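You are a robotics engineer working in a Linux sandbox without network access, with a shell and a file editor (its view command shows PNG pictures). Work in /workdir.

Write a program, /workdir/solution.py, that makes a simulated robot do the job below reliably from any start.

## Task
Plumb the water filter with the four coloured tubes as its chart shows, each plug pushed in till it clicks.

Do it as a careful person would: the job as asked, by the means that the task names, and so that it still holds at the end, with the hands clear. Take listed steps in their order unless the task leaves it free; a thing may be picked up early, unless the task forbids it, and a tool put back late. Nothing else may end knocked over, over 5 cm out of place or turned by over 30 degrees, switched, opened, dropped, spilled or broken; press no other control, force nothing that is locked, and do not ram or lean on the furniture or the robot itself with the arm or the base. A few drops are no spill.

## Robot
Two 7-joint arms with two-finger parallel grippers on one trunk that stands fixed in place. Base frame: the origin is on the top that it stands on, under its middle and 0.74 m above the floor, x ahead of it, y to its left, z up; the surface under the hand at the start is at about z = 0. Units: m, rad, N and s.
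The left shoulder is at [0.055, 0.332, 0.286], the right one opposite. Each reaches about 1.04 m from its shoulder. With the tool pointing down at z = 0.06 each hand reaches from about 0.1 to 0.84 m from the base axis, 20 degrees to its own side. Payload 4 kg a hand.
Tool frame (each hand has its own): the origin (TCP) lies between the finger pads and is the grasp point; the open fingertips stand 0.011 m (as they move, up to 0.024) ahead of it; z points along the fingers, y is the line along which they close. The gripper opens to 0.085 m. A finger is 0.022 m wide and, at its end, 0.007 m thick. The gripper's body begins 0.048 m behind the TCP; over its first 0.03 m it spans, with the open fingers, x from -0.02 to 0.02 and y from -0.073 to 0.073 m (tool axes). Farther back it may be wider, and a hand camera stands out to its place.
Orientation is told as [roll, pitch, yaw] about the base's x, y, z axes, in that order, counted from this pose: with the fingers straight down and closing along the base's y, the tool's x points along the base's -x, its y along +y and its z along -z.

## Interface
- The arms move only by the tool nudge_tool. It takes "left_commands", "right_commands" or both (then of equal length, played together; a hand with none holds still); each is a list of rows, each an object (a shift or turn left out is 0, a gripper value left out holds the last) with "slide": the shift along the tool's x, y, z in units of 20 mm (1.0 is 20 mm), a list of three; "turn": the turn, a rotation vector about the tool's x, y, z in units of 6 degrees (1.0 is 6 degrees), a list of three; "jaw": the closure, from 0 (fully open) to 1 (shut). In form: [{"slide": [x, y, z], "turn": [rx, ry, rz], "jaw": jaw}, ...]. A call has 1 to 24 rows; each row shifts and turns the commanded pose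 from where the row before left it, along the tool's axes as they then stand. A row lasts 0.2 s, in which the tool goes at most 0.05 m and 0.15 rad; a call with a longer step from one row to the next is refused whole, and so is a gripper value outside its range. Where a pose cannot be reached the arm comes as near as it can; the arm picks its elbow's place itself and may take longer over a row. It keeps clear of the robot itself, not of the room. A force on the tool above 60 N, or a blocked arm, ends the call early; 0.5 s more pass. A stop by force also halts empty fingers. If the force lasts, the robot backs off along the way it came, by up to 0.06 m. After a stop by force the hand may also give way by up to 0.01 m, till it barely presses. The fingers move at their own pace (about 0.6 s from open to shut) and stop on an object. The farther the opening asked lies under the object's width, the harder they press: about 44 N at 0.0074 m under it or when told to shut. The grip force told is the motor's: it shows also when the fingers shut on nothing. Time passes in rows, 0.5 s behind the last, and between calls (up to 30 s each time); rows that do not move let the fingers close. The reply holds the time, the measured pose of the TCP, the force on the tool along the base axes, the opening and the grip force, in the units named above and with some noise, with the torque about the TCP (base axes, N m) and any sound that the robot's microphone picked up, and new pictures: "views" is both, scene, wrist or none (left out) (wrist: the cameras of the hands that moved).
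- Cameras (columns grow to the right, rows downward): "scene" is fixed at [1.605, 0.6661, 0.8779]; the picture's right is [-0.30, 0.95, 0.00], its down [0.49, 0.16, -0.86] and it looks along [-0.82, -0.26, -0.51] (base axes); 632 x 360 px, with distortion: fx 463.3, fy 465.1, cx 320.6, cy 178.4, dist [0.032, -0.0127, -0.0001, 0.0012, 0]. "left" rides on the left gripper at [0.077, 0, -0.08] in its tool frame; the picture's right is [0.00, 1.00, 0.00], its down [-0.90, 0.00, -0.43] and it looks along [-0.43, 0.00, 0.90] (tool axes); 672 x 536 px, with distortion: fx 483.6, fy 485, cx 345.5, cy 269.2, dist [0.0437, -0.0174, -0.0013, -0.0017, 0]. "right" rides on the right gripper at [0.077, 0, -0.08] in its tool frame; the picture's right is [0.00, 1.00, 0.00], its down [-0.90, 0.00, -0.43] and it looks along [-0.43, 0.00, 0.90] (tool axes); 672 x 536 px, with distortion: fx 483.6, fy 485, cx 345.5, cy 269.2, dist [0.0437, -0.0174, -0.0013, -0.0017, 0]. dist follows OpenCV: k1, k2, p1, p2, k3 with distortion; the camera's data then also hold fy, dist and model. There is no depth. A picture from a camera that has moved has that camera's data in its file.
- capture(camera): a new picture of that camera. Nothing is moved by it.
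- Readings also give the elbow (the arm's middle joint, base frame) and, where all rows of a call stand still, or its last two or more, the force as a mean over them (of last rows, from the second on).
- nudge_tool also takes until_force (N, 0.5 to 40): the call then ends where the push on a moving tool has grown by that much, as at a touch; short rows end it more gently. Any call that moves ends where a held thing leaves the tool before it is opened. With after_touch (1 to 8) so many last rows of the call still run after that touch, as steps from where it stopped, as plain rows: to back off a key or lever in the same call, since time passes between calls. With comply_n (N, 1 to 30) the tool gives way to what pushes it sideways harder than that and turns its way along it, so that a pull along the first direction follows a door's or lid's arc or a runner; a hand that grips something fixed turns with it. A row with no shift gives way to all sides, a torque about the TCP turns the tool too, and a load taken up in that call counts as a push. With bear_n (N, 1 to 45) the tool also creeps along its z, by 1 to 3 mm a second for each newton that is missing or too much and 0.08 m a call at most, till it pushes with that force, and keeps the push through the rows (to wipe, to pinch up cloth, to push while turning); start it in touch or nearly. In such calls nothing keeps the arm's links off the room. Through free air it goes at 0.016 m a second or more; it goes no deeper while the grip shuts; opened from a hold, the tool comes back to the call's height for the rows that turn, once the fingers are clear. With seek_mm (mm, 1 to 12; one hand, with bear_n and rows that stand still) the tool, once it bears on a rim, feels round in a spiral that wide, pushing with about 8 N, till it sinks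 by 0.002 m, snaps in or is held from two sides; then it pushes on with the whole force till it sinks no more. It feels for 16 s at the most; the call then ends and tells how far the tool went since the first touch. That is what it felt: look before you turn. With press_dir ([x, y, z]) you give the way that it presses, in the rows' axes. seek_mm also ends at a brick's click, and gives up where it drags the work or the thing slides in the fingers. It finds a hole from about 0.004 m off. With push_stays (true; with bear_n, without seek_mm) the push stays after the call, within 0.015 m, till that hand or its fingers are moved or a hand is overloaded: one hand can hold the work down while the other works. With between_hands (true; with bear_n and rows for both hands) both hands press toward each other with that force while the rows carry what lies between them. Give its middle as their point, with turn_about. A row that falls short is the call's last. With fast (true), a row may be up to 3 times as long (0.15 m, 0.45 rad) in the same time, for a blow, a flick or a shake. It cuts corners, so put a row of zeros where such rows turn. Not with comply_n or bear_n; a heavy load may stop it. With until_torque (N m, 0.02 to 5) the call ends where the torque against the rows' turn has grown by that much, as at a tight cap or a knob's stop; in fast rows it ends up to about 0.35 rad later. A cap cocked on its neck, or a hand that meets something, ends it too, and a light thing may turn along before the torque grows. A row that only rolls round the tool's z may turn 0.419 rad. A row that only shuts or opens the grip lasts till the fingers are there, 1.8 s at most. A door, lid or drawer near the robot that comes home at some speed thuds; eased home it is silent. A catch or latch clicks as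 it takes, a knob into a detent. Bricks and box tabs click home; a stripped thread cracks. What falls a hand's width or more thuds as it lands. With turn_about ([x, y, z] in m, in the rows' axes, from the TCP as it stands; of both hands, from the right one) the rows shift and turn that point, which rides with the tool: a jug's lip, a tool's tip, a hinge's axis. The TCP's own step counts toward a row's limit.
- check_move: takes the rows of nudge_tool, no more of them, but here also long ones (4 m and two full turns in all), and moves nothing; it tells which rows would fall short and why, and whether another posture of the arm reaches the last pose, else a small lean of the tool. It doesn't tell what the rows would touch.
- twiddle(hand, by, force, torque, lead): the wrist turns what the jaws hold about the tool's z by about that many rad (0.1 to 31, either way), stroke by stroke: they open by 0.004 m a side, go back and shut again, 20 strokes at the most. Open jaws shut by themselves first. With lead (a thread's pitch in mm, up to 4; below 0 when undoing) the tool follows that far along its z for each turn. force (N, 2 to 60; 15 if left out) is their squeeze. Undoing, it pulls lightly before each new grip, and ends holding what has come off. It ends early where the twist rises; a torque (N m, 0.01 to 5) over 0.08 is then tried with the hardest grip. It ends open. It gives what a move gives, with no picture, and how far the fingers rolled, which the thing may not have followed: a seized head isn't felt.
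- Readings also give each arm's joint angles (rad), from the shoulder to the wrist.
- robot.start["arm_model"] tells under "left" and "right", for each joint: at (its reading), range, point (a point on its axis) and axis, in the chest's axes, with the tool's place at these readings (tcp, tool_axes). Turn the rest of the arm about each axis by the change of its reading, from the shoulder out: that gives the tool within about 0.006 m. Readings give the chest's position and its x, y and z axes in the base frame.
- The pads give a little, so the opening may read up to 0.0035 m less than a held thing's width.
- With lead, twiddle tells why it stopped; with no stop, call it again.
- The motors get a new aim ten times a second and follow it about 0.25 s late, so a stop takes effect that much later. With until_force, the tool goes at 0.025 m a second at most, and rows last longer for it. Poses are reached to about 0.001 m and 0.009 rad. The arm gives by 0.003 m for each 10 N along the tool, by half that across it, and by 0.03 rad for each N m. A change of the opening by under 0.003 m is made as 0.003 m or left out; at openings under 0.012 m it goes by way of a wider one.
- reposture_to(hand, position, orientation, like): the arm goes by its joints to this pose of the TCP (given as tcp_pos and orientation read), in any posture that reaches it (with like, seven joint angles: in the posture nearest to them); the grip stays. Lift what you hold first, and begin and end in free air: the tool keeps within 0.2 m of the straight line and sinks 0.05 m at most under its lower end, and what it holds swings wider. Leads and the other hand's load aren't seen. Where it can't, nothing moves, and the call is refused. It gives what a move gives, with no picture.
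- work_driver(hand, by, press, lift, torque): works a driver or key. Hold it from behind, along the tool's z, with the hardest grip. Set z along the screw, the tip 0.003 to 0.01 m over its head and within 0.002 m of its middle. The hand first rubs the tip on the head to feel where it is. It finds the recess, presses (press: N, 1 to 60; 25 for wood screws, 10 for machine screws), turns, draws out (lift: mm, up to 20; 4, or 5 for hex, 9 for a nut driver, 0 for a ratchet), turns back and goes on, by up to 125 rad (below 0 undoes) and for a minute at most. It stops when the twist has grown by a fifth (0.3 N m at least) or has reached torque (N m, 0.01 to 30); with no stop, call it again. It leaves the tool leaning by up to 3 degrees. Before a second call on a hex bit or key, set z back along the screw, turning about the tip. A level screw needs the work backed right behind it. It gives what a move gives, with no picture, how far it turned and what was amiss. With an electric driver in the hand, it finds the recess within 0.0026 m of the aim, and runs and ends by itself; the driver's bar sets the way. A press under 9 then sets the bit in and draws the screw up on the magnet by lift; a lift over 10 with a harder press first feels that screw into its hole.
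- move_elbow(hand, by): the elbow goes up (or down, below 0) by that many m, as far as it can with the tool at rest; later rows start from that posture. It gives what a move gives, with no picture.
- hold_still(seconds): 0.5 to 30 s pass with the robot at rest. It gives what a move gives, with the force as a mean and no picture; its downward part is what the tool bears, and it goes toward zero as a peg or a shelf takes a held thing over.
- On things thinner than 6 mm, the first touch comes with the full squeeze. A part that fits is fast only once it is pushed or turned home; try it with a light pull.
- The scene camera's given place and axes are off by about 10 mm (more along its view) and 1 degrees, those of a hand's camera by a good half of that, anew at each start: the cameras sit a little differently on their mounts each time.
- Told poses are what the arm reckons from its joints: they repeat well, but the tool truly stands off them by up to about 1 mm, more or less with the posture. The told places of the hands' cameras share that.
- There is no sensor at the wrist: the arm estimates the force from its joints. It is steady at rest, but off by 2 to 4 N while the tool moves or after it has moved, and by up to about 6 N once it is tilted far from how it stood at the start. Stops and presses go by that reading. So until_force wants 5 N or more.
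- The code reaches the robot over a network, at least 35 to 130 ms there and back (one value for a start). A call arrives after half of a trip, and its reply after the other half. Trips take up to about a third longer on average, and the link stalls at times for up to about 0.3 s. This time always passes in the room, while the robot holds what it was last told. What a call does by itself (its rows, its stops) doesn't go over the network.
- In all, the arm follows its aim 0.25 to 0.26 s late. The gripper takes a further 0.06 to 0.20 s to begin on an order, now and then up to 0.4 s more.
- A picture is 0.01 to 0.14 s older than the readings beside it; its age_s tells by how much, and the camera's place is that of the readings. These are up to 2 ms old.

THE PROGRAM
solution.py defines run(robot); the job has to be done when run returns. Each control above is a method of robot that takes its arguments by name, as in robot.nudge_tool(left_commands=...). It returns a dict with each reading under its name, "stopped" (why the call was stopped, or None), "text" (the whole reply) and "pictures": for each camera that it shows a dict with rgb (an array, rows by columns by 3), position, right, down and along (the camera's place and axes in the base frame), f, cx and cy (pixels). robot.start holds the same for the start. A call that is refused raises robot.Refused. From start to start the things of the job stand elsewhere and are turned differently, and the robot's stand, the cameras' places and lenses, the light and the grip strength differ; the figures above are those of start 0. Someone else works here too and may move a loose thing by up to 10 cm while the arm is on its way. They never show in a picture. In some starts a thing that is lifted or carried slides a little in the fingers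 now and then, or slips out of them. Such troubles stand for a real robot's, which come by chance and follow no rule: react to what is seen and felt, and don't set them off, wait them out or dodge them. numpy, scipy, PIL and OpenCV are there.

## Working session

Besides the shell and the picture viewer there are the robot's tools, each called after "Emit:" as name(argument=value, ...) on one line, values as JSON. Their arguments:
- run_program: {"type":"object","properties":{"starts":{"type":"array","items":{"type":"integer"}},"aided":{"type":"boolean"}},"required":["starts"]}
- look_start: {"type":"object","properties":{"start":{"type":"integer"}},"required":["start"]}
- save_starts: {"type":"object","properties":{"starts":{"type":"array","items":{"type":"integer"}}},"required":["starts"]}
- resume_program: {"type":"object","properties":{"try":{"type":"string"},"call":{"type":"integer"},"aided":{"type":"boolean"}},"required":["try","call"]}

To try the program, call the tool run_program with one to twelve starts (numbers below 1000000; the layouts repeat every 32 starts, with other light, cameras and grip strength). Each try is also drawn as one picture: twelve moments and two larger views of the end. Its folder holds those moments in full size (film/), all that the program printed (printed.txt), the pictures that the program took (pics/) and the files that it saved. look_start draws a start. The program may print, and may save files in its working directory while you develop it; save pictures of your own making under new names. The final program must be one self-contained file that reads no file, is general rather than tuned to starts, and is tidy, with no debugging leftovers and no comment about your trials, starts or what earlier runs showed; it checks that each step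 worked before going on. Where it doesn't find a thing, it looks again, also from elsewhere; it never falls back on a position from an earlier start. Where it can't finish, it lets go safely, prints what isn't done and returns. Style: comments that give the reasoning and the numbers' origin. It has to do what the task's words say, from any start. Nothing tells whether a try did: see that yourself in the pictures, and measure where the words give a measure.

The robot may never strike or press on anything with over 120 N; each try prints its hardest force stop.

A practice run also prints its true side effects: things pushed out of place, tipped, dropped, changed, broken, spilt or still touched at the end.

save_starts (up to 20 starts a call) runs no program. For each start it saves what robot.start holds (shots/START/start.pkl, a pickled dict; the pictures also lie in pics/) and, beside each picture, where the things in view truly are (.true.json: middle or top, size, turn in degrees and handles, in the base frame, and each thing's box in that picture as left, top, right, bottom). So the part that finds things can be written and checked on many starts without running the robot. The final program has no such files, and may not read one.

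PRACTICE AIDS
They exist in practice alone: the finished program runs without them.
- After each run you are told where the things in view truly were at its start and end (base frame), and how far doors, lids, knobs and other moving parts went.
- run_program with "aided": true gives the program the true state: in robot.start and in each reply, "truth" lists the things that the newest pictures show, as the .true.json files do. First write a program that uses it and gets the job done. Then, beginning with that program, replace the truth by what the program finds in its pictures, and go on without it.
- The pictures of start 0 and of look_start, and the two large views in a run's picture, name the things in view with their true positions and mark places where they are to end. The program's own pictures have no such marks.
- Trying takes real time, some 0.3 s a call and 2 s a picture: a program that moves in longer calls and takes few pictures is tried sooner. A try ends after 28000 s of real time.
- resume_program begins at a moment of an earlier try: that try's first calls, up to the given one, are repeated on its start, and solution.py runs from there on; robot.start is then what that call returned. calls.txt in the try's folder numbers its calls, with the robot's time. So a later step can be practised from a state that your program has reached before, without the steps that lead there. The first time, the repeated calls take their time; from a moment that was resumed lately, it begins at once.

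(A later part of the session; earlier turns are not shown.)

```bash
cd /workdir && cat src/c_*.py src/d_*.py
```

```text
# ---------------------------------------------------------------- sockets and calibration

def rim_pixels(view, shade, socket, reach, least):
    """Pixels on the rim of a socket's disc, sought within reach of where it should be; None unless
    that share (least) of the rim shows. shade is the picture's log brightness."""
    angles = np.linspace(0, 2 * np.pi, 60, endpoint=False)
    spokes = np.outer(np.cos(angles), Y) + np.outer(np.sin(angles), Z)
    steps = np.arange(-reach, reach + 1e-6, 0.0007)
    centres = socket + np.array([y * Y + z * Z for y in steps for z in steps])
    inner, outer = (view.sample(shade, centres[:, None] + (DISC_RADIUS + d) * spokes) for d in (-0.0013, 0.0013))
    centre = centres[np.clip(np.nan_to_num(outer - inner), 0, 0.4).sum(axis=1).argmax()]

    radii = DISC_RADIUS + np.linspace(-0.0025, 0.0025, 51)
    profile = np.exp(np.nan_to_num(view.sample(shade, centre + radii[:, None, None] * spokes)))
    dark, light = profile[:8].mean(axis=0), profile[-8:].mean(axis=0)
    # The rim lies where the brightness is half way from the disc's to the face's.
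    rim = radii[-1] - 0.005 * np.clip((profile - dark) / np.maximum(light - dark, 1e-3), 0, 1).mean(axis=0)
    good = (light > 1.3 * dark) & (dark > 5) & (np.abs(rim - DISC_RADIUS) < 0.0012)
    if good.mean() < least:
        return None
    terms = np.c_[spokes[:, 1:], np.ones(len(angles))]
    circle = least_squares(lambda c: (terms @ c - rim)[good], (0, 0, DISC_RADIUS), loss="cauchy", f_scale=0.0002).x
    good &= np.abs(terms @ circle - rim) < 0.0005
    return view.project(centre + rim[good, None] * spokes[good]) if good.mean() >= least else None


def find_rims(view, reach, least):
    """The rims in a view as (socket number, rays in the camera's axes) for each socket that shows."""
    shade = np.log(cv2.GaussianBlur(view.rgb.astype(np.float32).mean(axis=2), (0, 0), 0.6) + 2)
    rims = []
    for number, socket in enumerate(SOCKETS):
        pixels = rim_pixels(view, shade, socket, reach, least)
        if pixels is not None:
            rims.append((number, np.array([view.ray(p) for p in pixels]) @ view.axes))
    return rims


def rim_errors(position, axes, rims):
    """By how many mm the rays miss their rims on the face."""
    errors = []
    for number, rays in rims:
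        rays = rays @ axes.T
        hits = position - rays * (position[0] / rays[:, :1])
        errors.append(1000 * (np.linalg.norm(hits - SOCKETS[number], axis=1) - DISC_RADIUS))
    return np.concatenate(errors)


def socket_shift(view):
    """Where the sockets are in a view against where they should be: the arm stands off its reckoning
    by up to a millimetre, and differently in each posture."""
    rims = find_rims(view, 0.003, 0.4)
    if not rims:
        return np.zeros(3)
    return least_squares(lambda s: np.r_[0.5 * rim_errors(view.position - s / 1000, view.axes, rims), s],
                         np.zeros(3)).x / 1000


def finger_column(view, point):
    """The picture's column about which the fingers are symmetric, in the rows of a point between them."""
    column, row = view.project(point).astype(int)
    slopes = np.diff(log_colour(view.rgb, 1.0)[row - 12:row + 12].mean(axis=2), axis=1)
    mirrored = sum(np.convolve(slope, slope) for slope in slopes)[2 * column - 120:2 * column + 120]
    return column - 60 + (mirrored.argmin() + 1) / 2


def calibrate(sightings, frame):
    """The filter's frame, the camera's mount and the typical miss (mm) that explain sightings from
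    several sides: (picture, rims, a point between the fingers in the base frame, its column).
    The mount is held near nought by its stated scatter: 6 mm, more along the view, and 0.6 degrees."""
    def errors(numbers):
        placed, mount = Frame(*numbers[:3]), numbers[3:]
        parts = [mount / (0.006, 0.006, 0.012, 0.01, 0.01, 0.01)]
        for picture, rims, point, column in sightings:
            view = View(picture, placed, mount)
            # The points of one rim err together, so that they count as a few only.
            parts += [0.5 * rim_errors(view.position, view.axes, rims), view.project(placed.from_base(point))[:1] - column]
        return np.concatenate(parts)

    fit = least_squares(errors, np.r_[frame.numbers, np.zeros(6)], x_scale=0.01, loss="soft_l1", f_scale=0.5)
    return Frame(*fit.x[:3]), fit.x[3:], 2 * np.median(np.abs(fit.fun))


# ---------------------------------------------------------------- plugs in pictures

# A plug along its axis, from the middle of its eight-sided body: (from, to, radius there, radius there).
BODY = (-0.012, 0.012, 0.00866, 0.00866)
COLLAR = (-0.020, -0.012, 0.005, 0.006)
TUBE_END = (-0.028, -0.020, 0.003, 0.003)
TIP, STEM_RADIUS = 0.029, 0.00315       # the white stem
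LYING = 0.008                           # the axis' height on the table: half the body's 16 mm across flats
FACING = turn(np.pi * Z)                # the axes of a plug that points at the face
TABLE = np.mgrid[0.01:0.27:0.005, -0.28:0.34:0.005, 0:1].reshape(3, -1).T


def ramp(values, low, high):
    return np.clip((values - low) / (high - low), 0, 1)


def tint_maps(view):
    """How surely each pixel shows each tube's colour, and how surely white; NaN behind the fingers.
    Log colour ratios are taken against the table's, which cancels light and cast; each ramp is
    centred half way from the table to its colour."""
    image = log_colour(view.rgb, 0.8)
    image[view.blind > 0] = np.nan
    table = view.sample(image, TABLE)
    image -= np.nanmedian(table if np.isfinite(table).sum() > 100 else image.reshape(-1, 3), axis=0)
    redder, less_blue = image[..., 0] - image[..., 1], image[..., 1] - image[..., 2]
    colours = np.dstack([ramp(redder, 0.2, 0.5),
                         ramp(less_blue - 1.5 * redder + 0.3 * image.mean(axis=2), 0.25, 0.55) * ramp(redder, -0.42, -0.25),
                         ramp(-redder, 0.25, 0.5) * ramp(less_blue - redder, 0.15, 0.45),
                         ramp(-less_blue, 0.45, 0.7)])
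    return colours, ramp(-redder - less_blue, 0.2, 0.35) * (1 - colours.max(axis=2))


def own_and_others(view, colour):
    """Where a tube's colour shows, and where other tubes do, which may hide it."""
    colours = view.tints[0]
    return np.ascontiguousarray(colours[..., colour]), np.delete(colours, colour, axis=2).max(axis=2)


def mean_seen(samples):
    """The mean over the views (the first axis) that see each place."""
    return np.nansum(samples, axis=0) / np.maximum(np.isfinite(samples).sum(axis=0), 1)


class Plug:
    """A plug: the number of its colour, the middle of its body, and axes with x toward its tip."""

    def __init__(self, colour, middle, axes, match=0.0):
        self.colour, self.middle, self.axes, self.match = colour, middle, axes, match

    def at(self, local):
        return self.middle + np.asarray(local) @ self.axes.T

    @property
    def yaw(self):
        """The hand's yaw that goes with the plug; nought when it points at the face."""
        return np.arctan2(-self.axes[1, 0], -self.axes[0, 0])


def axes_along(way):
    """Axes with x along a way and y level."""
    across = unit(np.cross(Z, way))
    return np.c_[unit(way), across, np.cross(unit(way), across)]


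def spots(along, across):
    return np.array([(a, side * b, 0) for a in along for b in across for side in (1, -1)]) / 1000


def match_plugs(views, colour, places):
    """The level plugs of a colour that show at some places, best match first. A plug is a wide patch
    of colour with its tube behind it and its stem ahead; what another tube hides counts half."""
    headings = np.array([turn(a * Z) for a in np.radians(np.arange(0, 360, 7.5))])
    own, others = zip(*[own_and_others(view, colour) for view in views])
    shown = [a + 0.5 * b for a, b in zip(own, others)]
    stem = [view.tints[1] + 0.5 * b for view, b in zip(views, others)]

    def share(images, pattern):
        points = places[:, None, None] + pattern @ headings.transpose(0, 2, 1)
        return mean_seen([view.sample(image, points) for view, image in zip(views, images)]).mean(axis=-1)

    beside = np.vstack([spots((18, 23), (0, 5)), spots((-20, -26), (8,)), spots((-8, 8), (12,))])
    match = (0.4 * share(shown, spots((-10, -5, 0, 5, 10), (2, 6.5))) + 0.25 * share(shown, spots((-16, -22, -28), (1,)))
             + 0.35 * share(stem, spots((19, 22, 25), (1,))) - 0.5 * share(own, beside))
    # One view alone tells no height; then the table is the likeliest.
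    match -= 0.5 * np.abs(places[:, 2:] - LYING)
    found = []
    while match.size and match.max() > 0.55:
        place, heading = np.unravel_index(match.argmax(), match.shape)
        found.append(Plug(colour, places[place], headings[heading], match.max()))
        match[np.linalg.norm((places - places[place]) * (1, 1, 0.5), axis=1) < 0.015] = 0
    return found


def outside(view, plug, part, pixels):
    """By how many pixels these lie outside the outline of a part of a plug."""
    angles = (np.arange(8) + 0.5) * np.pi / 4 if part is BODY else np.arange(16) * np.pi / 8
    corners = np.vstack([np.c_[np.full(len(angles), end), radius * np.cos(angles), radius * np.sin(angles)]
                         for end, radius in zip(part[:2], part[2:])])
    sides = ConvexHull(view.project(plug.at(corners)), qhull_options="QJ").equations
    return (pixels @ sides[:, :2].T + sides[:, 2]).max(axis=1)


def outline_band(view, plug, soft):
    """The pixels round a plug's outline, on a grid of 0.6 mm: how much of its colour each shows, how
    far it counts, and the blur in pixels. soft is that blur in mm."""
    scale = view.focal[0] / np.linalg.norm(plug.middle - view.position) / 1000
    blur = soft * scale + 1
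    pixels = view.project(plug.middle) + scale * np.mgrid[-30:30:0.6, -30:30:0.6].reshape(2, -1).T
    edge = np.minimum(outside(view, plug, BODY, pixels), outside(view, plug, COLLAR, pixels))
    # Where the tube leaves the plug its course is unknown, so only a short piece of it counts.
    onward = outside(view, plug, (-0.05, -0.03, 0.005, 0.004), pixels)
    pixels = pixels[(np.abs(edge) < 2 * blur + scale) & ((onward > 0) | (edge < 0))]
    own, others = own_and_others(view, plug.colour)
    seen = read_pixels(cv2.GaussianBlur(np.nan_to_num(own), (0, 0), blur / 2.5), pixels)
    return pixels, np.nan_to_num(seen), np.nan_to_num(1 - read_pixels(others, pixels)), blur


def fit_plug(views, guess, shift, spin):
    """Lays the plug's outline over its colour in some views. shift (m) and spin (rad) are how far it may
    be from the guess along and about the guess's axes. A seventh number widens the outline by some
    pixels, as colours bleed. The match is the share of the outline that fits in the worst view."""
    def placed(numbers):
        return Plug(guess.colour, guess.at(numbers[:3] * shift), guess.axes @ turn(numbers[3:6] * spin))

    def misfits(numbers):
        plug = placed(numbers)
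        for view, (pixels, seen, weight, blur) in zip(views, bands):
            edge = np.min([outside(view, plug, part, pixels) for part in (BODY, COLLAR, TUBE_END)], axis=0)
            yield weight * (ramp(0.5 * numbers[6] - edge, -blur, blur) - seen)

    def errors(numbers):
        # Neighbouring pixels err together: the 0.6 makes a whole outline count as four edges good to 0.3 mm.
        misfit = np.concatenate(list(misfits(numbers)))
        return np.r_[0.6 * misfit / (1 + (misfit / 0.4) ** 2) ** 0.25, numbers]

    numbers = np.zeros(7)
    for soft in (1.5, 0.4):
        bands = [outline_band(view, placed(numbers), soft) for view in views]
        numbers = least_squares(errors, numbers, ftol=1e-3, max_nfev=20).x
    plug = placed(numbers)
    plug.match = min((np.mean(np.abs(misfit[band[2] > 0.5]) < 0.4) for misfit, band in zip(misfits(numbers), bands)
                      if np.sum(band[2] > 0.5) > 300), default=0.0)
    return plug


def plug_edges():
    """Short pieces (both ends) of a plug's edges that show from behind and above, between the fingers."""
    def corner(along, radius, degrees):
        return np.array([along, radius * np.cos(np.radians(degrees)), radius * np.sin(np.radians(degrees))])

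    back, front, radius = BODY[:3]
    edges = [(corner(front, radius, a), corner(front, radius, a + 45)) for a in (22.5, 67.5, 112.5)]
    edges += [(corner(back, radius, a), corner(back, radius, a + 45)) for a in (22.5, 67.5, 112.5, 202.5, 292.5)]
    edges += [(corner(back, radius, a), corner(front, radius, a)) for a in (67.5, 112.5)]
    edges += [(corner(TIP, STEM_RADIUS, a), corner(TIP, STEM_RADIUS, a + 30)) for a in (45, 75, 105)]
    return np.array([(a + share * (b - a), a + (share + 0.01) * (b - a))
                     for a, b in edges for share in np.arange(0.15, 0.9, 0.14)])


def fit_edges(view, guess, shift, spin):
    """Like fit_plug, for a plug in the hand: the fingers hide its outline there, but its facets show.
    A shrinking random search lays their edges on steps of colour; the match is the mean step."""
    image = log_colour(view.rgb, 0.9)
    pieces = plug_edges()
    along = np.diff(view.project(guess.at(pieces)), axis=1)[:, 0]
    across = 1.3 * along[:, ::-1] * (1, -1) / np.linalg.norm(along, axis=1, keepdims=True)
    random, best = np.random.default_rng(0), np.zeros(6)
    for spread, count in ((1.0, 4000), (0.4, 1200), (0.15, 600), (0.06, 300)):
        trials = np.vstack([best, best + spread * random.normal(size=(count, 6))])
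        turned = pieces[:, 0] @ Rotation.from_rotvec(trials[:, 3:] * spin).as_matrix().transpose(0, 2, 1)
        pixels = view.project(guess.at(turned + trials[:, None, :3] * shift))
        steps = np.linalg.norm(read_pixels(image, pixels + across) - read_pixels(image, pixels - across), axis=2)
        scores = np.sqrt(np.nan_to_num(steps)).mean(axis=1) - 0.004 * (trials ** 2).sum(axis=1)
        best = trials[scores.argmax()]
    return Plug(guess.colour, guess.at(best[:3] * shift), guess.axes @ turn(best[3:] * spin), scores.max())


# ---------------------------------------------------------------- the tubes in space

CELL = np.array([0.0015, 0.0015, 0.003])
HOME = 0.0105                           # how far before the face the middle of a plug is once it has clicked


def plug_at_socket(colour, socket, out=0.0):
    return Plug(colour, SOCKETS[socket] + (HOME + out) * X, FACING)


class Scene:
    """The tubes before the face as a cloud of coloured points: of a grid over the table, those points
    stay that show a tube in every view that sees them, and mostly the same one."""

    def __init__(self, views):
        self.views = []
        self.stems = np.empty((0, 3))     # they are white, so that they have to be added plug by plug
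        self.points = np.mgrid[0.002:0.34:CELL[0], -0.40:0.36:CELL[1], 0.002:0.066:CELL[2]].reshape(3, -1).T
        self.add(*views)

    def add(self, *views):
        for view in views:
            self.views.append(view)
            self.points = self.points[~(view.sample(view.tints[0].max(axis=2), self.points) < 0.5)]
        seen = np.array([view.sample(view.tints[0], self.points) for view in self.views])
        shares = mean_seen(seen)
        # What only one view sees is taken to lie on the table; else things beside the filter would show here.
        kept = (shares.max(axis=1) > 0.55) & ((np.isfinite(seen[..., 0]).sum(axis=0) > 1) | (self.points[:, 2] < 0.015))
        self.points, self.colours = self.points[kept], shares[kept].argmax(axis=1)

    def add_stem(self, plug):
        """Fills a plug's stem with points, which reach as high over it as the cloud does over a tube."""
        stem = np.mgrid[BODY[1]:TIP:0.002, -0.003:0.0031:0.002, -0.003:0.006:0.002].reshape(3, -1).T
        self.stems = np.vstack([self.stems, plug.at(stem)])

    def cloud(self, colour):
        return cKDTree(self.points[self.colours == colour])

    def shows_in(self, socket, colours):
        """Whether these colours cover the place of a plug in a socket, however deep that is in."""
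        body = SOCKETS[socket] + spots((14, 17, 20), (2, 5))
        return mean_seen([view.sample(view.tints[0], body)[:, colours].max(axis=1) for view in self.views]).mean() > 0.6

    def rough_plugs(self, colour, plugged):
        """The plugs of a colour but for those in some sockets, best match first. A plug's body fills
        a ball of 8 mm, which a tube does by half at most."""
        cloud = self.cloud(colour)
        filled = cloud.query_ball_point(cloud.data, 0.008, return_length=True) * CELL.prod() / (4.19 * 0.008 ** 3)
        places = cloud.data[(filled > 0.6) & (cloud.data[:, 2] < 0.055)]
        for socket in plugged:
            places = places[np.linalg.norm((places - SOCKETS[socket]) * (0.6, 1, 0.7), axis=1) > 0.025]
        return match_plugs(self.views, colour, places[::len(places) // 1500 + 1])

    def views_of(self, plug):
        """The two views nearest to a plug among those that show it."""
        shown = [view for view in self.views if np.isfinite(view.sample(view.tints[1], plug.at(spots((-20, 12), (8,))))).all()]
        return sorted(shown, key=lambda view: np.linalg.norm(view.position - plug.middle))[:2]

    def trace(self, plug):
        """Places on a plug's tube, 6 mm apart and told like plugs, as far as it can be followed. Where
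        another tube hides it, it is taken to go straight on."""
        cloud = self.cloud(plug.colour)
        path, way, hidden = [plug.at(COLLAR[0] * X)], -plug.axes[:, 0], 0
        while hidden < 5 and len(path) < 70:
            ahead = path[-1] + 0.006 * way
            near = cloud.data[cloud.query_ball_point(ahead, 0.007)]
            hidden = hidden + 1 if len(near) < 8 else 0
            if not hidden:
                off = near.mean(axis=0) - ahead
                ahead += off - (off @ way) * way
            way = unit(way + unit(ahead - path[-1]) * (1, 1, 0.5))
            path.append(ahead)
        path = path[:len(path) - hidden]
        return [Plug(plug.colour, here, axes_along(before - after)) for before, here, after in zip(path, path[2:], path[4:])]

    def under(self, plug, colour):
        """The numbers of the places on a plug's tube where the top of the cloud has another tube's colour."""
        columns = cKDTree(self.points[:, :2])
        numbers = []
        for number, place in enumerate(self.trace(plug)):
            column = sorted(columns.query_ball_point(place.middle[:2], 0.003), key=lambda n: -self.points[n, 2])
            if np.sum(self.colours[column[:12]] == colour) > 8:
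                numbers.append(number)
        return numbers

    def cuts(self, colour, places, goal):
        """How deep the straight ways from some places to a goal cut into the loop of a tube, seen from above."""
        sides = ConvexHull(self.cloud(colour).data[:, :2]).equations
        ways = goal + np.linspace(0, 1, 15)[:, None, None] * (places - goal)
        return -(ways[..., :2] @ sides[:, :2].T + sides[:, 2]).max(axis=-1).min(axis=0)
```

```bash
cd /workdir && cat src/e_*.py src/f_*.py
```

```text
# ---------------------------------------------------------------- the arm

class Trouble(Exception):
    """A step that could not be done."""


# What the arm keeps off, as boxes (low corner, high corner) in the filter's frame.
OBSTACLES = np.array([
    [(-0.10, -0.25, 0.0), (0.0, 0.25, 0.08)],           # the block with the sockets
    [(-0.105, -0.22, 0.0), (-0.088, 0.22, 0.505)],      # the chart's board
    [(-0.09, -0.23, 0.0), (-0.010, 0.16, 0.225)],       # canisters and supply nipple
    [(-0.09, 0.20, 0.0), (0.008, 0.23, 0.24)],          # the spout, which juts out over the face
    [(-2.0, -2.0, -1.0), (2.0, 2.0, 0.0)],              # the table
    [(-2.0, -2.0, 0.0), (-0.45, 2.0, 2.0)],             # the wall behind
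    [(-2.0, -2.0, 0.81), (-0.22, 2.0, 2.0)],            # the shelf on it
])
# The hand as balls (x, y, z, radius) in the tool's axes: wrist, its sensor pod, palm, knuckles, camera.
HAND_BALLS = np.array([(0, 0, -0.31, 0.065), (0, 0, -0.26, 0.055), (0, 0, -0.21, 0.052), (0, 0, -0.17, 0.05),
                       (0.06, 0.025, -0.17, 0.035), (0.06, -0.025, -0.17, 0.035), (0, 0, -0.135, 0.042),
                       (0, 0, -0.105, 0.04), (0, 0.05, -0.07, 0.022), (0, -0.05, -0.07, 0.022),
                       (0.083, 0, -0.09, 0.032)])
TOOL_DOWN = np.diag([-1.0, 1.0, -1.0])    # the tool's axes at the orientation (0, 0, 0)
FULL_OPENING = 0.085
FINGERTIP = 0.024                         # how far the nearly shut fingers reach past the TCP
COMFORT = 0.02                            # room beyond which a posture is good enough


def hand_axes(tilt=0.0, roll=0.0, yaw=0.0):
    """Tool axes in the filter's frame, from degrees. At nought the fingers point down and close along
    the face, with the camera away from it. tilt leans the wrist away from the face, roll leans it to
    the left, and yaw turns all that about the vertical."""
    return turn(np.radians(yaw) * Z) @ turn(np.radians(roll) * X) @ turn(np.radians(tilt) * Y) @ np.diag([1.0, -1, -1])


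def free_room(centres, radii):
    """The least room between some balls and the obstacles."""
    outside = np.maximum(np.maximum(OBSTACLES[:, 0] - centres[:, None], centres[:, None] - OBSTACLES[:, 1]), 0)
    return (np.linalg.norm(outside, axis=2).min(axis=1) - radii).min()


def cover_fingers(view, pose, width):
    """Marks the fingers in a hand's view: wedges 22 mm wide, which draw back by 13 mm as they open."""
    tip = FINGERTIP - 0.013 * (width / FULL_OPENING) ** 2 + 0.001
    for side in (1, -1):
        wedge = [(x, side * (width / 2 + y), z) for x in (-0.012, 0.012)
                 for y, z in ((-0.0007, tip), (0.011, tip), (-0.0007, -0.04), (0.04, -0.04))]
        view.cover(pose[0] + wedge @ pose[1].T)


class Arm:
    """One arm. Poses are (position, axes) in its frame, which is the filter's once that is known."""

    def __init__(self, robot, side):
        self.robot, self.side = robot, side
        self.reading = robot.start
        self.model = robot.start["arm_model"][side]
        self.limits = np.array(self.model["range"])
        self.limits[3, 0] = 0.3           # a nearly straight elbow cannot follow the rows
        self.mount = np.zeros(6)
        self.doubt = 0.0                  # by how much the filter may stand elsewhere
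        self.wrist_middle = 0.0           # the last joint stays within half a turn of this, so as to wind up no tube
        self.heard = []
        self.holding = False
        self.set_frame(Frame())

    def set_frame(self, frame):
        self.frame = frame
        chest, chest_axes = np.array(self.robot.start["chest position"]), np.array(self.robot.start["chest axes"])
        self.joint_points = frame.from_base(np.array(self.model["point"]) @ chest_axes + chest)
        self.joint_axes = np.array([unit(a) for a in self.model["axis"]]) @ chest_axes @ frame.axes
        self.rest_position = frame.from_base(np.array(self.model["tcp"]) @ chest_axes + chest)
        self.rest_axes = turn(turn_vector((np.array(self.model["tool_axes"]) @ chest_axes @ frame.axes).T))
        self.aim = self.pose              # the commanded pose, from which the next rows count

    # ---- readings

    @property
    def pose(self):
        axes = Rotation.from_euler("xyz", self.reading[self.side + "_orientation"]).as_matrix() @ TOOL_DOWN
        return self.frame.from_base(self.reading[self.side + "_tcp_pos"]), self.frame.axes.T @ axes

    @property
    def joints(self):
        return np.array(self.reading[self.side + "_joint angles"])

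    @property
    def force(self):
        told = self.reading.get(self.side + "_mean force", self.reading[self.side + "_contact_force"])
        return np.array(told) @ self.frame.axes

    @property
    def width(self):
        return self.reading[self.side + "_width"]

    def call(self, control, **arguments):
        """Calls one of the robot's moves and takes in its reply. Gives why it was stopped or refused, or None."""
        try:
            self.reading = control(**arguments)
        except self.robot.Refused as refusal:
            return str(refusal)
        self.heard += [line for line in self.reading["text"].splitlines() if line.startswith("heard")]
        return self.reading["stopped"]

    def look(self):
        view = View(self.robot.capture(camera=self.side)["pictures"][self.side], self.frame, self.mount)
        cover_fingers(view, self.pose, self.width)
        return view

    # ---- the model

    def chain(self, joints):
        """The tool's pose and each joint's point and axis at these joint angles."""
        rotation, shift = np.eye(3), np.zeros(3)
        points, axes = np.empty((7, 3)), np.empty((7, 3))
        for i, (point, axis) in enumerate(zip(self.joint_points, self.joint_axes)):
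            points[i], axes[i] = rotation @ point + shift, rotation @ axis
            rotation = rotation @ turn(axis * (joints[i] - self.model["at"][i]))
            shift = points[i] - rotation @ point
        return (rotation @ self.rest_position + shift, rotation @ self.rest_axes), points, axes

    def room(self, joints):
        """The least room to an obstacle or (4 rad counting as 1 m) to a joint's limit. The links are
        46 mm in radius; toward the elbow they bulge to 88 mm, each to its own side of that joint.
        The rest is a margin."""
        (position, axes), points, hinges = self.chain(joints)
        along = np.linspace(0, 1, 9)[:, None]
        shoulder, elbow, wrist = points[[1, 3, 5]]
        upper, lower = along * (shoulder - elbow), along * (wrist - elbow)
        centres = np.vstack([elbow + upper, elbow + lower, elbow + 0.36 * upper + 0.05 * hinges[3],
                             elbow + 0.36 * lower - 0.05 * hinges[3], position + HAND_BALLS[:, :3] @ axes.T])
        radii = np.r_[np.repeat((0.066, 0.062, 0.057, 0.057), len(along)), HAND_BALLS[:, 3]]
        to_limit = np.minimum(joints - self.limits[:, 0], self.limits[:, 1] - joints).min()
        return min(free_room(centres, radii) - self.doubt, (to_limit - 0.03) / 4)

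    @property
    def floor(self):
        """The least room that a move must leave: none, or a little less than the arm has if that is under none."""
        return min(0.0, self.room(self.joints) - 0.002)

    def solve(self, joints, pose, rounds=2):
        """Steps to a pose with the least joint motion, as the robot's rows take them. Also gives
        what is left of the way and the direction in which the joints can move with the tool at rest."""
        for _ in range(rounds):
            (position, axes), points, hinges = self.chain(joints)
            error = np.r_[pose[0] - position, cv2.Rodrigues(pose[1] @ axes.T)[0].ravel()]
            left, sizes, right = np.linalg.svd(np.r_[np.cross(hinges, position - points).T, hinges.T])
            step = right[:6].T @ (sizes / (sizes ** 2 + 1e-4) * (left.T @ error))
            joints = joints + step * min(1.0, 0.4 / (np.abs(step).max() + 1e-9))
        return joints, np.linalg.norm(error[:3]) + 0.2 * np.linalg.norm(error[3:]), right[6]

    def rehearse(self, joints, poses):
        """The least room on straight ways through the poses."""
        least = np.inf
        for pose in poses:
            for part in between(self.chain(joints)[0], pose, 0.025, 0.1):
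                joints, miss, _ = self.solve(joints, part)
                least = min(least, self.room(joints), 0.05 - 10 * miss)
        return least

    def swings(self, joints):
        """The postures that the elbow can swing to with the tool at rest, each with how far that is."""
        pose, floor = self.chain(joints)[0], min(0.0, self.room(joints))
        found = [(0.0, joints)]
        for sign in (1, -1):
            posture, heading = joints, sign * self.solve(joints, pose, 1)[2]
            for far in np.arange(1, 21) * 0.15:
                posture, _, free = self.solve(posture + 0.15 * heading, pose)
                heading = free * np.sign(free @ heading)
                if self.room(posture) < floor:
                    break
                found.append((far, posture))
        return found

    def may_reach(self, pose):
        """A quick test of a pose: the hand is free, and the links (0.421 and 0.314 long) span to the wrist."""
        balls = pose[0] + HAND_BALLS[:, :3] @ pose[1].T
        return 0.245 < np.linalg.norm(balls[0] - self.joint_points[1]) < 0.725 and free_room(balls, HAND_BALLS[:, 3]) > 0

    def posture_for(self, pose):
        """The roomiest posture at a pose and its room; below nought, the pose is out of the question.
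        The search starts from the elbow up or out, over the line from the shoulder to the wrist."""
        if not self.may_reach(pose):
            return None, -1.0
        reach = pose[0] + pose[1] @ HAND_BALLS[0, :3] - self.joint_points[1]
        up = self.joint_axes[0, 2]
        heading = np.arctan2(*(self.frame.axes @ reach)[1::-1])
        best = None, -1.0
        for out in (0.0, 0.7, -0.7, 1.3, -1.3):
            seed = np.array([up * (heading - 0.6 * out), 0.6 + 0.3 * out ** 2, up * -1.2 * out, 1.5, 0, 1.0, self.wrist_middle])
            seed[6] += turn_vector(pose[1] @ self.chain(seed)[0][1].T) @ self.chain(seed)[2][6]
            joints, miss, _ = self.solve(seed, pose, 14)
            room = self.room(joints) if miss < 0.002 else -1.0
            if room > best[1]:
                best = joints, room
            if room > COMFORT:
                return best
        if best[0] is not None:
            best = max(((posture, self.room(posture)) for _, posture in self.swings(best[0])), key=lambda b: b[1])
        return best

    def room_at(self, *poses):
        return min(self.posture_for(pose)[1] for pose in poses)

    # ---- moving

    def play(self, rows, **options):
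        """Plays rows. Gives why they were stopped, or None."""
        for first in range(0, len(rows), 24):
            stopped = self.call(self.robot.nudge_tool, **{self.side + "_commands": rows[first:first + 24]}, **options)
            if stopped:
                self.aim = self.pose
                return stopped
        return None

    def rows_to(self, pose, step=0.03):
        """The rows that take the commanded pose straight to a pose, at step metres a row."""
        rows = []
        for part in between(self.aim, pose, step, min(0.12, 8 * step)):
            position, axes = self.aim
            rows.append({"slide": (axes.T @ (part[0] - position) / 0.02).tolist(),
                         "turn": (turn_vector(axes.T @ part[1]) / np.radians(6)).tolist()})
            self.aim = part
        return rows

    def slide(self, pose, step=0.03, rest=0, **options):
        return self.play(self.rows_to(pose, step) + [{}] * rest, **options)

    def reposture(self, joints, pose=None):
        """Goes to these joint angles, with the tool exactly at a pose if one is given."""
        pose = pose or self.chain(joints)[0]
        orientation = Rotation.from_matrix(self.frame.axes @ pose[1] @ TOOL_DOWN).as_euler("xyz")
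        stopped = self.call(self.robot.reposture_to, hand=self.side, position=self.frame.to_base(pose[0]).tolist(),
                            orientation=orientation.tolist(), like=joints.tolist())
        self.aim = self.pose if stopped else pose
        if stopped:
            raise Trouble(stopped)

    def blend(self, goal, through=()):
        """Postures that blend the joints over to a goal while the TCP keeps to straight lines through
        some places. They lie close together, which leaves the robot no other way."""
        start = self.joints
        places = np.array([self.chain(start)[0][0], *through, self.chain(goal)[0][0]])
        lengths = np.cumsum(np.r_[0, np.linalg.norm(np.diff(places, axis=0), axis=1) + 1e-6])
        count = int(max(np.abs(goal - start).max() / 0.6, lengths[-1] / 0.08)) + 1
        return [self.bend_to(start + (goal - start) * way / lengths[-1], np.array([np.interp(way, lengths, p) for p in places.T]))
                for way in np.union1d(np.linspace(0, lengths[-1], count + 1), lengths)[1:]]

    def change_posture(self, pose):
        """Goes to a pose by the joints, into the posture that suits it best; tells whether there was room."""
        goal, room = self.posture_for(pose)
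        postures = self.blend(goal) if room > 0 else []
        if not postures or min(self.room(joints) for joints in postures) < self.floor - 0.008:
            return False
        for joints in postures[:-1]:
            self.reposture(joints)
        self.reposture(goal, pose)
        return True

    def bend_to(self, joints, place):
        """The nearest posture with the TCP at a place and the hand as upright as it was, or as
        nearly so as the limits of the joints allow."""
        axes = self.chain(joints)[0][1]
        for _ in range(12):
            joints = np.clip(self.solve(joints, (place, axes))[0], *(self.limits + (0.06, -0.06)).T)
            axes = self.chain(joints)[0][1]
        return joints

    def prepare(self, poses):
        """Swings the elbow as little as gives room on the way through the poses; tells that room."""
        room = self.rehearse(self.joints, poses)
        if room >= COMFORT:
            return room
        tried = [(self.rehearse(posture, poses), far, posture) for far, posture in self.swings(self.joints)]
        room, far, posture = max(tried, key=lambda t: min(t[0], 1.5 * COMFORT) - 0.005 * t[1])
        if far > 0 and room > 0:
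            start, pose = self.joints, self.aim
            # The joints move in proportion, so short swings keep the tool in its place.
            try:
                for share in np.linspace(0, 1, int(far / 0.5) + 2)[1:]:
                    self.reposture(self.solve(start + share * (posture - start), self.chain(start)[0], 4)[0], pose)
            except Trouble:
                return self.rehearse(self.joints, poses)
        return room

    def move(self, pose, then=(), step=0.03, **options):
        """A straight move through free air, in a posture that also suits the poses that follow."""
        if self.prepare([pose, *then]) < self.floor and (not then or self.prepare([pose]) < self.floor):
            if not self.change_posture(pose):
                raise Trouble("no clear way for the arm")
        for _ in range(3):
            stopped = self.slide(pose, step, **options)
            if stopped and (self.holding or "left the tool" not in stopped):
                raise Trouble(stopped)
            # The arm scatters round its aim by half a millimetre; what is more is an error of the aim.
            off = np.linalg.norm(self.pose[0] - pose[0]) + 0.1 * np.linalg.norm(turn_vector(self.pose[1] @ pose[1].T))
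            self.aim = between(self.aim, self.pose, count=2)[0] if off < 0.003 else self.pose
            if off < 0.003:
                return
        raise Trouble("the arm does not reach its pose")

    def open_to(self, width):
        self.play([{"jaw": float(1 - width / FULL_OPENING)}])


def between(start, end, step=1.0, angle=1.0, count=None):
    """Evenly spaced poses after start, up to and with end."""
    shift, spin = end[0] - start[0], turn_vector(end[1] @ start[1].T)
    count = count or int(max(np.linalg.norm(shift) / step, np.linalg.norm(spin) / angle)) + 1
    return [(start[0] + shift * k / count, turn(spin * k / count) @ start[1]) for k in range(1, count + 1)]


# ---------------------------------------------------------------- getting ready

def hand_pose(x, y, z, tilt=0.0, roll=0.0, yaw=0.0):
    return np.array([x, y, z]), hand_axes(tilt, roll, yaw)


# Poses from which the hand camera sees the face, from far to near and from different sides, so that
# an error of its mount cannot pass for a shift of the filter.
OVERVIEW = hand_pose(0.14, -0.15, 0.33, 20, 0, -25)
FACE_VIEWS = [hand_pose(0.12, -0.06, 0.19, 20, 0, -35), hand_pose(0.10, 0.04, 0.17, 10, 10, 30),
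              hand_pose(0.09, 0.09, 0.09, 20, 15, 0), hand_pose(0.11, -0.03, 0.09, 35, 0, -15),
              hand_pose(0.09, -0.12, 0.09, 15, 0, 10)]
CHART_VIEWS = [hand_pose(0.13, -0.20, 0.43, 63, 0, -35), hand_pose(0.10, -0.15, 0.41, 62, 0, -30),
               hand_pose(0.12, -0.25, 0.43, 60, 0, -45)]


def find_filter(robot):
    """Both arms, set to the filter's rough frame. If it does not show, the hands may be hiding it:
    they rise and draw in toward their shoulders bit by bit, and all cameras look again."""
    arms = [Arm(robot, side) for side in ("left", "right")]
    for _ in range(4):
        for camera in ("scene", "left", "right"):
            frame = locate_filter(robot.capture(camera=camera)["pictures"][camera])
            if frame is not None:
                for arm in arms:
                    arm.set_frame(frame)
                return arms
        for arm in arms:
            inward = unit((arm.joint_points[1] - arm.aim[0]) * (1, 1, 0))
            arm.slide((arm.aim[0] + 0.04 * inward + 0.01 * Z, arm.aim[1]), 0.005, until_force=7)
    raise Trouble("the filter does not show")


def get_ready(arms):
    """Takes the arm that is nearer to the sockets to the overview, and the other one out of its way."""
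    for arm in arms:
        arm.doubt = 0.03
    arm, idle = sorted(arms, key=lambda a: np.linalg.norm(a.joint_points[1] - 0.1 * X))
    if idle.pose[0][0] > -0.05:
        ahead = idle.frame.axes @ (idle.pose[0] - idle.joint_points[1])
        for _ in range(2):
            idle.reposture(idle.joints - np.eye(7)[0] * np.arctan2(ahead[1], ahead[0]) * idle.joint_axes[0, 2] / 2)
    posture, room = arm.posture_for(OVERVIEW)
    if room < 0:
        raise Trouble("the filter is out of reach")
    x, y, z = arm.pose[0]
    if x < 0 and y > -0.295:
        # A finger may be behind the board: lift the tips over its top, but no more, for the shelf.
        while z < 0.534:
            z = min(z + 0.04, 0.535)
            arm.reposture(arm.bend_to(arm.joints, np.array([x, y, z])))
    for joints in arm.blend(posture, [np.array([max(x, 0.09), min(y - 0.02, -0.15), z])]):
        arm.reposture(joints)
    arm.wrist_middle = arm.posture_for(hand_pose(0.1, 0.0, 0.1, 20))[0][6]
    return arm


def measure_filter(arm):
    """Sets the arm's frame and its camera's mount from the sockets' rims."""
    view = View(arm.look().picture)
    place, score = refine_place(view, log_colour(view.rgb, 1.5), np.insert(arm.frame.numbers, 2, 0.0))
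    log("overview", place, score)
    if score > 6:
        arm.set_frame(Frame(*place[[0, 1, 3]]))
        arm.doubt = 0.01
    for _ in range(3):
        sightings, miss = [], np.inf
        for pose in FACE_VIEWS:
            with contextlib.suppress(Trouble):
                arm.move(pose)
                view = arm.look()
                rims = find_rims(view, 0.006 if len(sightings) > 1 else 0.02, 0.6)
                log("rims", [r[0] for r in rims])
                if len(rims) > 1:
                    point = arm.pose[0] + 0.008 * arm.pose[1][:, 2]
                    sightings.append((view.picture, rims, arm.frame.to_base(point), finger_column(view, point)))
                    frame, arm.mount, miss = calibrate(sightings, arm.frame)
                    arm.set_frame(frame)
                    log("CAL", *frame.numbers.round(5), *arm.mount.round(5), round(miss, 3))
        # A pixel is 0.3 mm on the face in these views.
        if len(sightings) > 2 and miss < 0.5:
            arm.doubt = 0.0
            return
    raise Trouble("the sockets could not be measured")


def chart_colours(view):
    """The colour of the line under each of the chart's dots, or None for one that does not show.
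    Each line is sought 10 mm to either side, in a strip 12 to 17 mm under its dot."""
    image = log_colour(view.rgb, 0.6)
    strip = np.array([[y * Y - z * Z for z in np.linspace(0.012, 0.017, 6)] for y in np.linspace(-0.01, 0.01, 41)])
    inks = np.array([unit(np.subtract(swatch[2], np.mean(swatch[2]))) for swatch in SWATCHES])
    colours = []
    for dot in DOTS:
        seen = view.sample(image, dot + strip).mean(axis=1)
        likeness = (seen - np.median(seen, axis=0)) @ inks.T
        colours.append(int(likeness.max(axis=0).argmax()) if likeness.max() > 0.2 else None)
    return colours


def read_chart(arm):
    """The colour that belongs in each socket; a reading counts once it gives each tube two ends."""
    for pose in CHART_VIEWS:
        with contextlib.suppress(Trouble):
            arm.move(pose)
            colours = chart_colours(arm.look())
            if all(colours.count(colour) == 2 for colour in range(len(COLOURS))):
                return colours
    raise Trouble("the chart could not be read")
```

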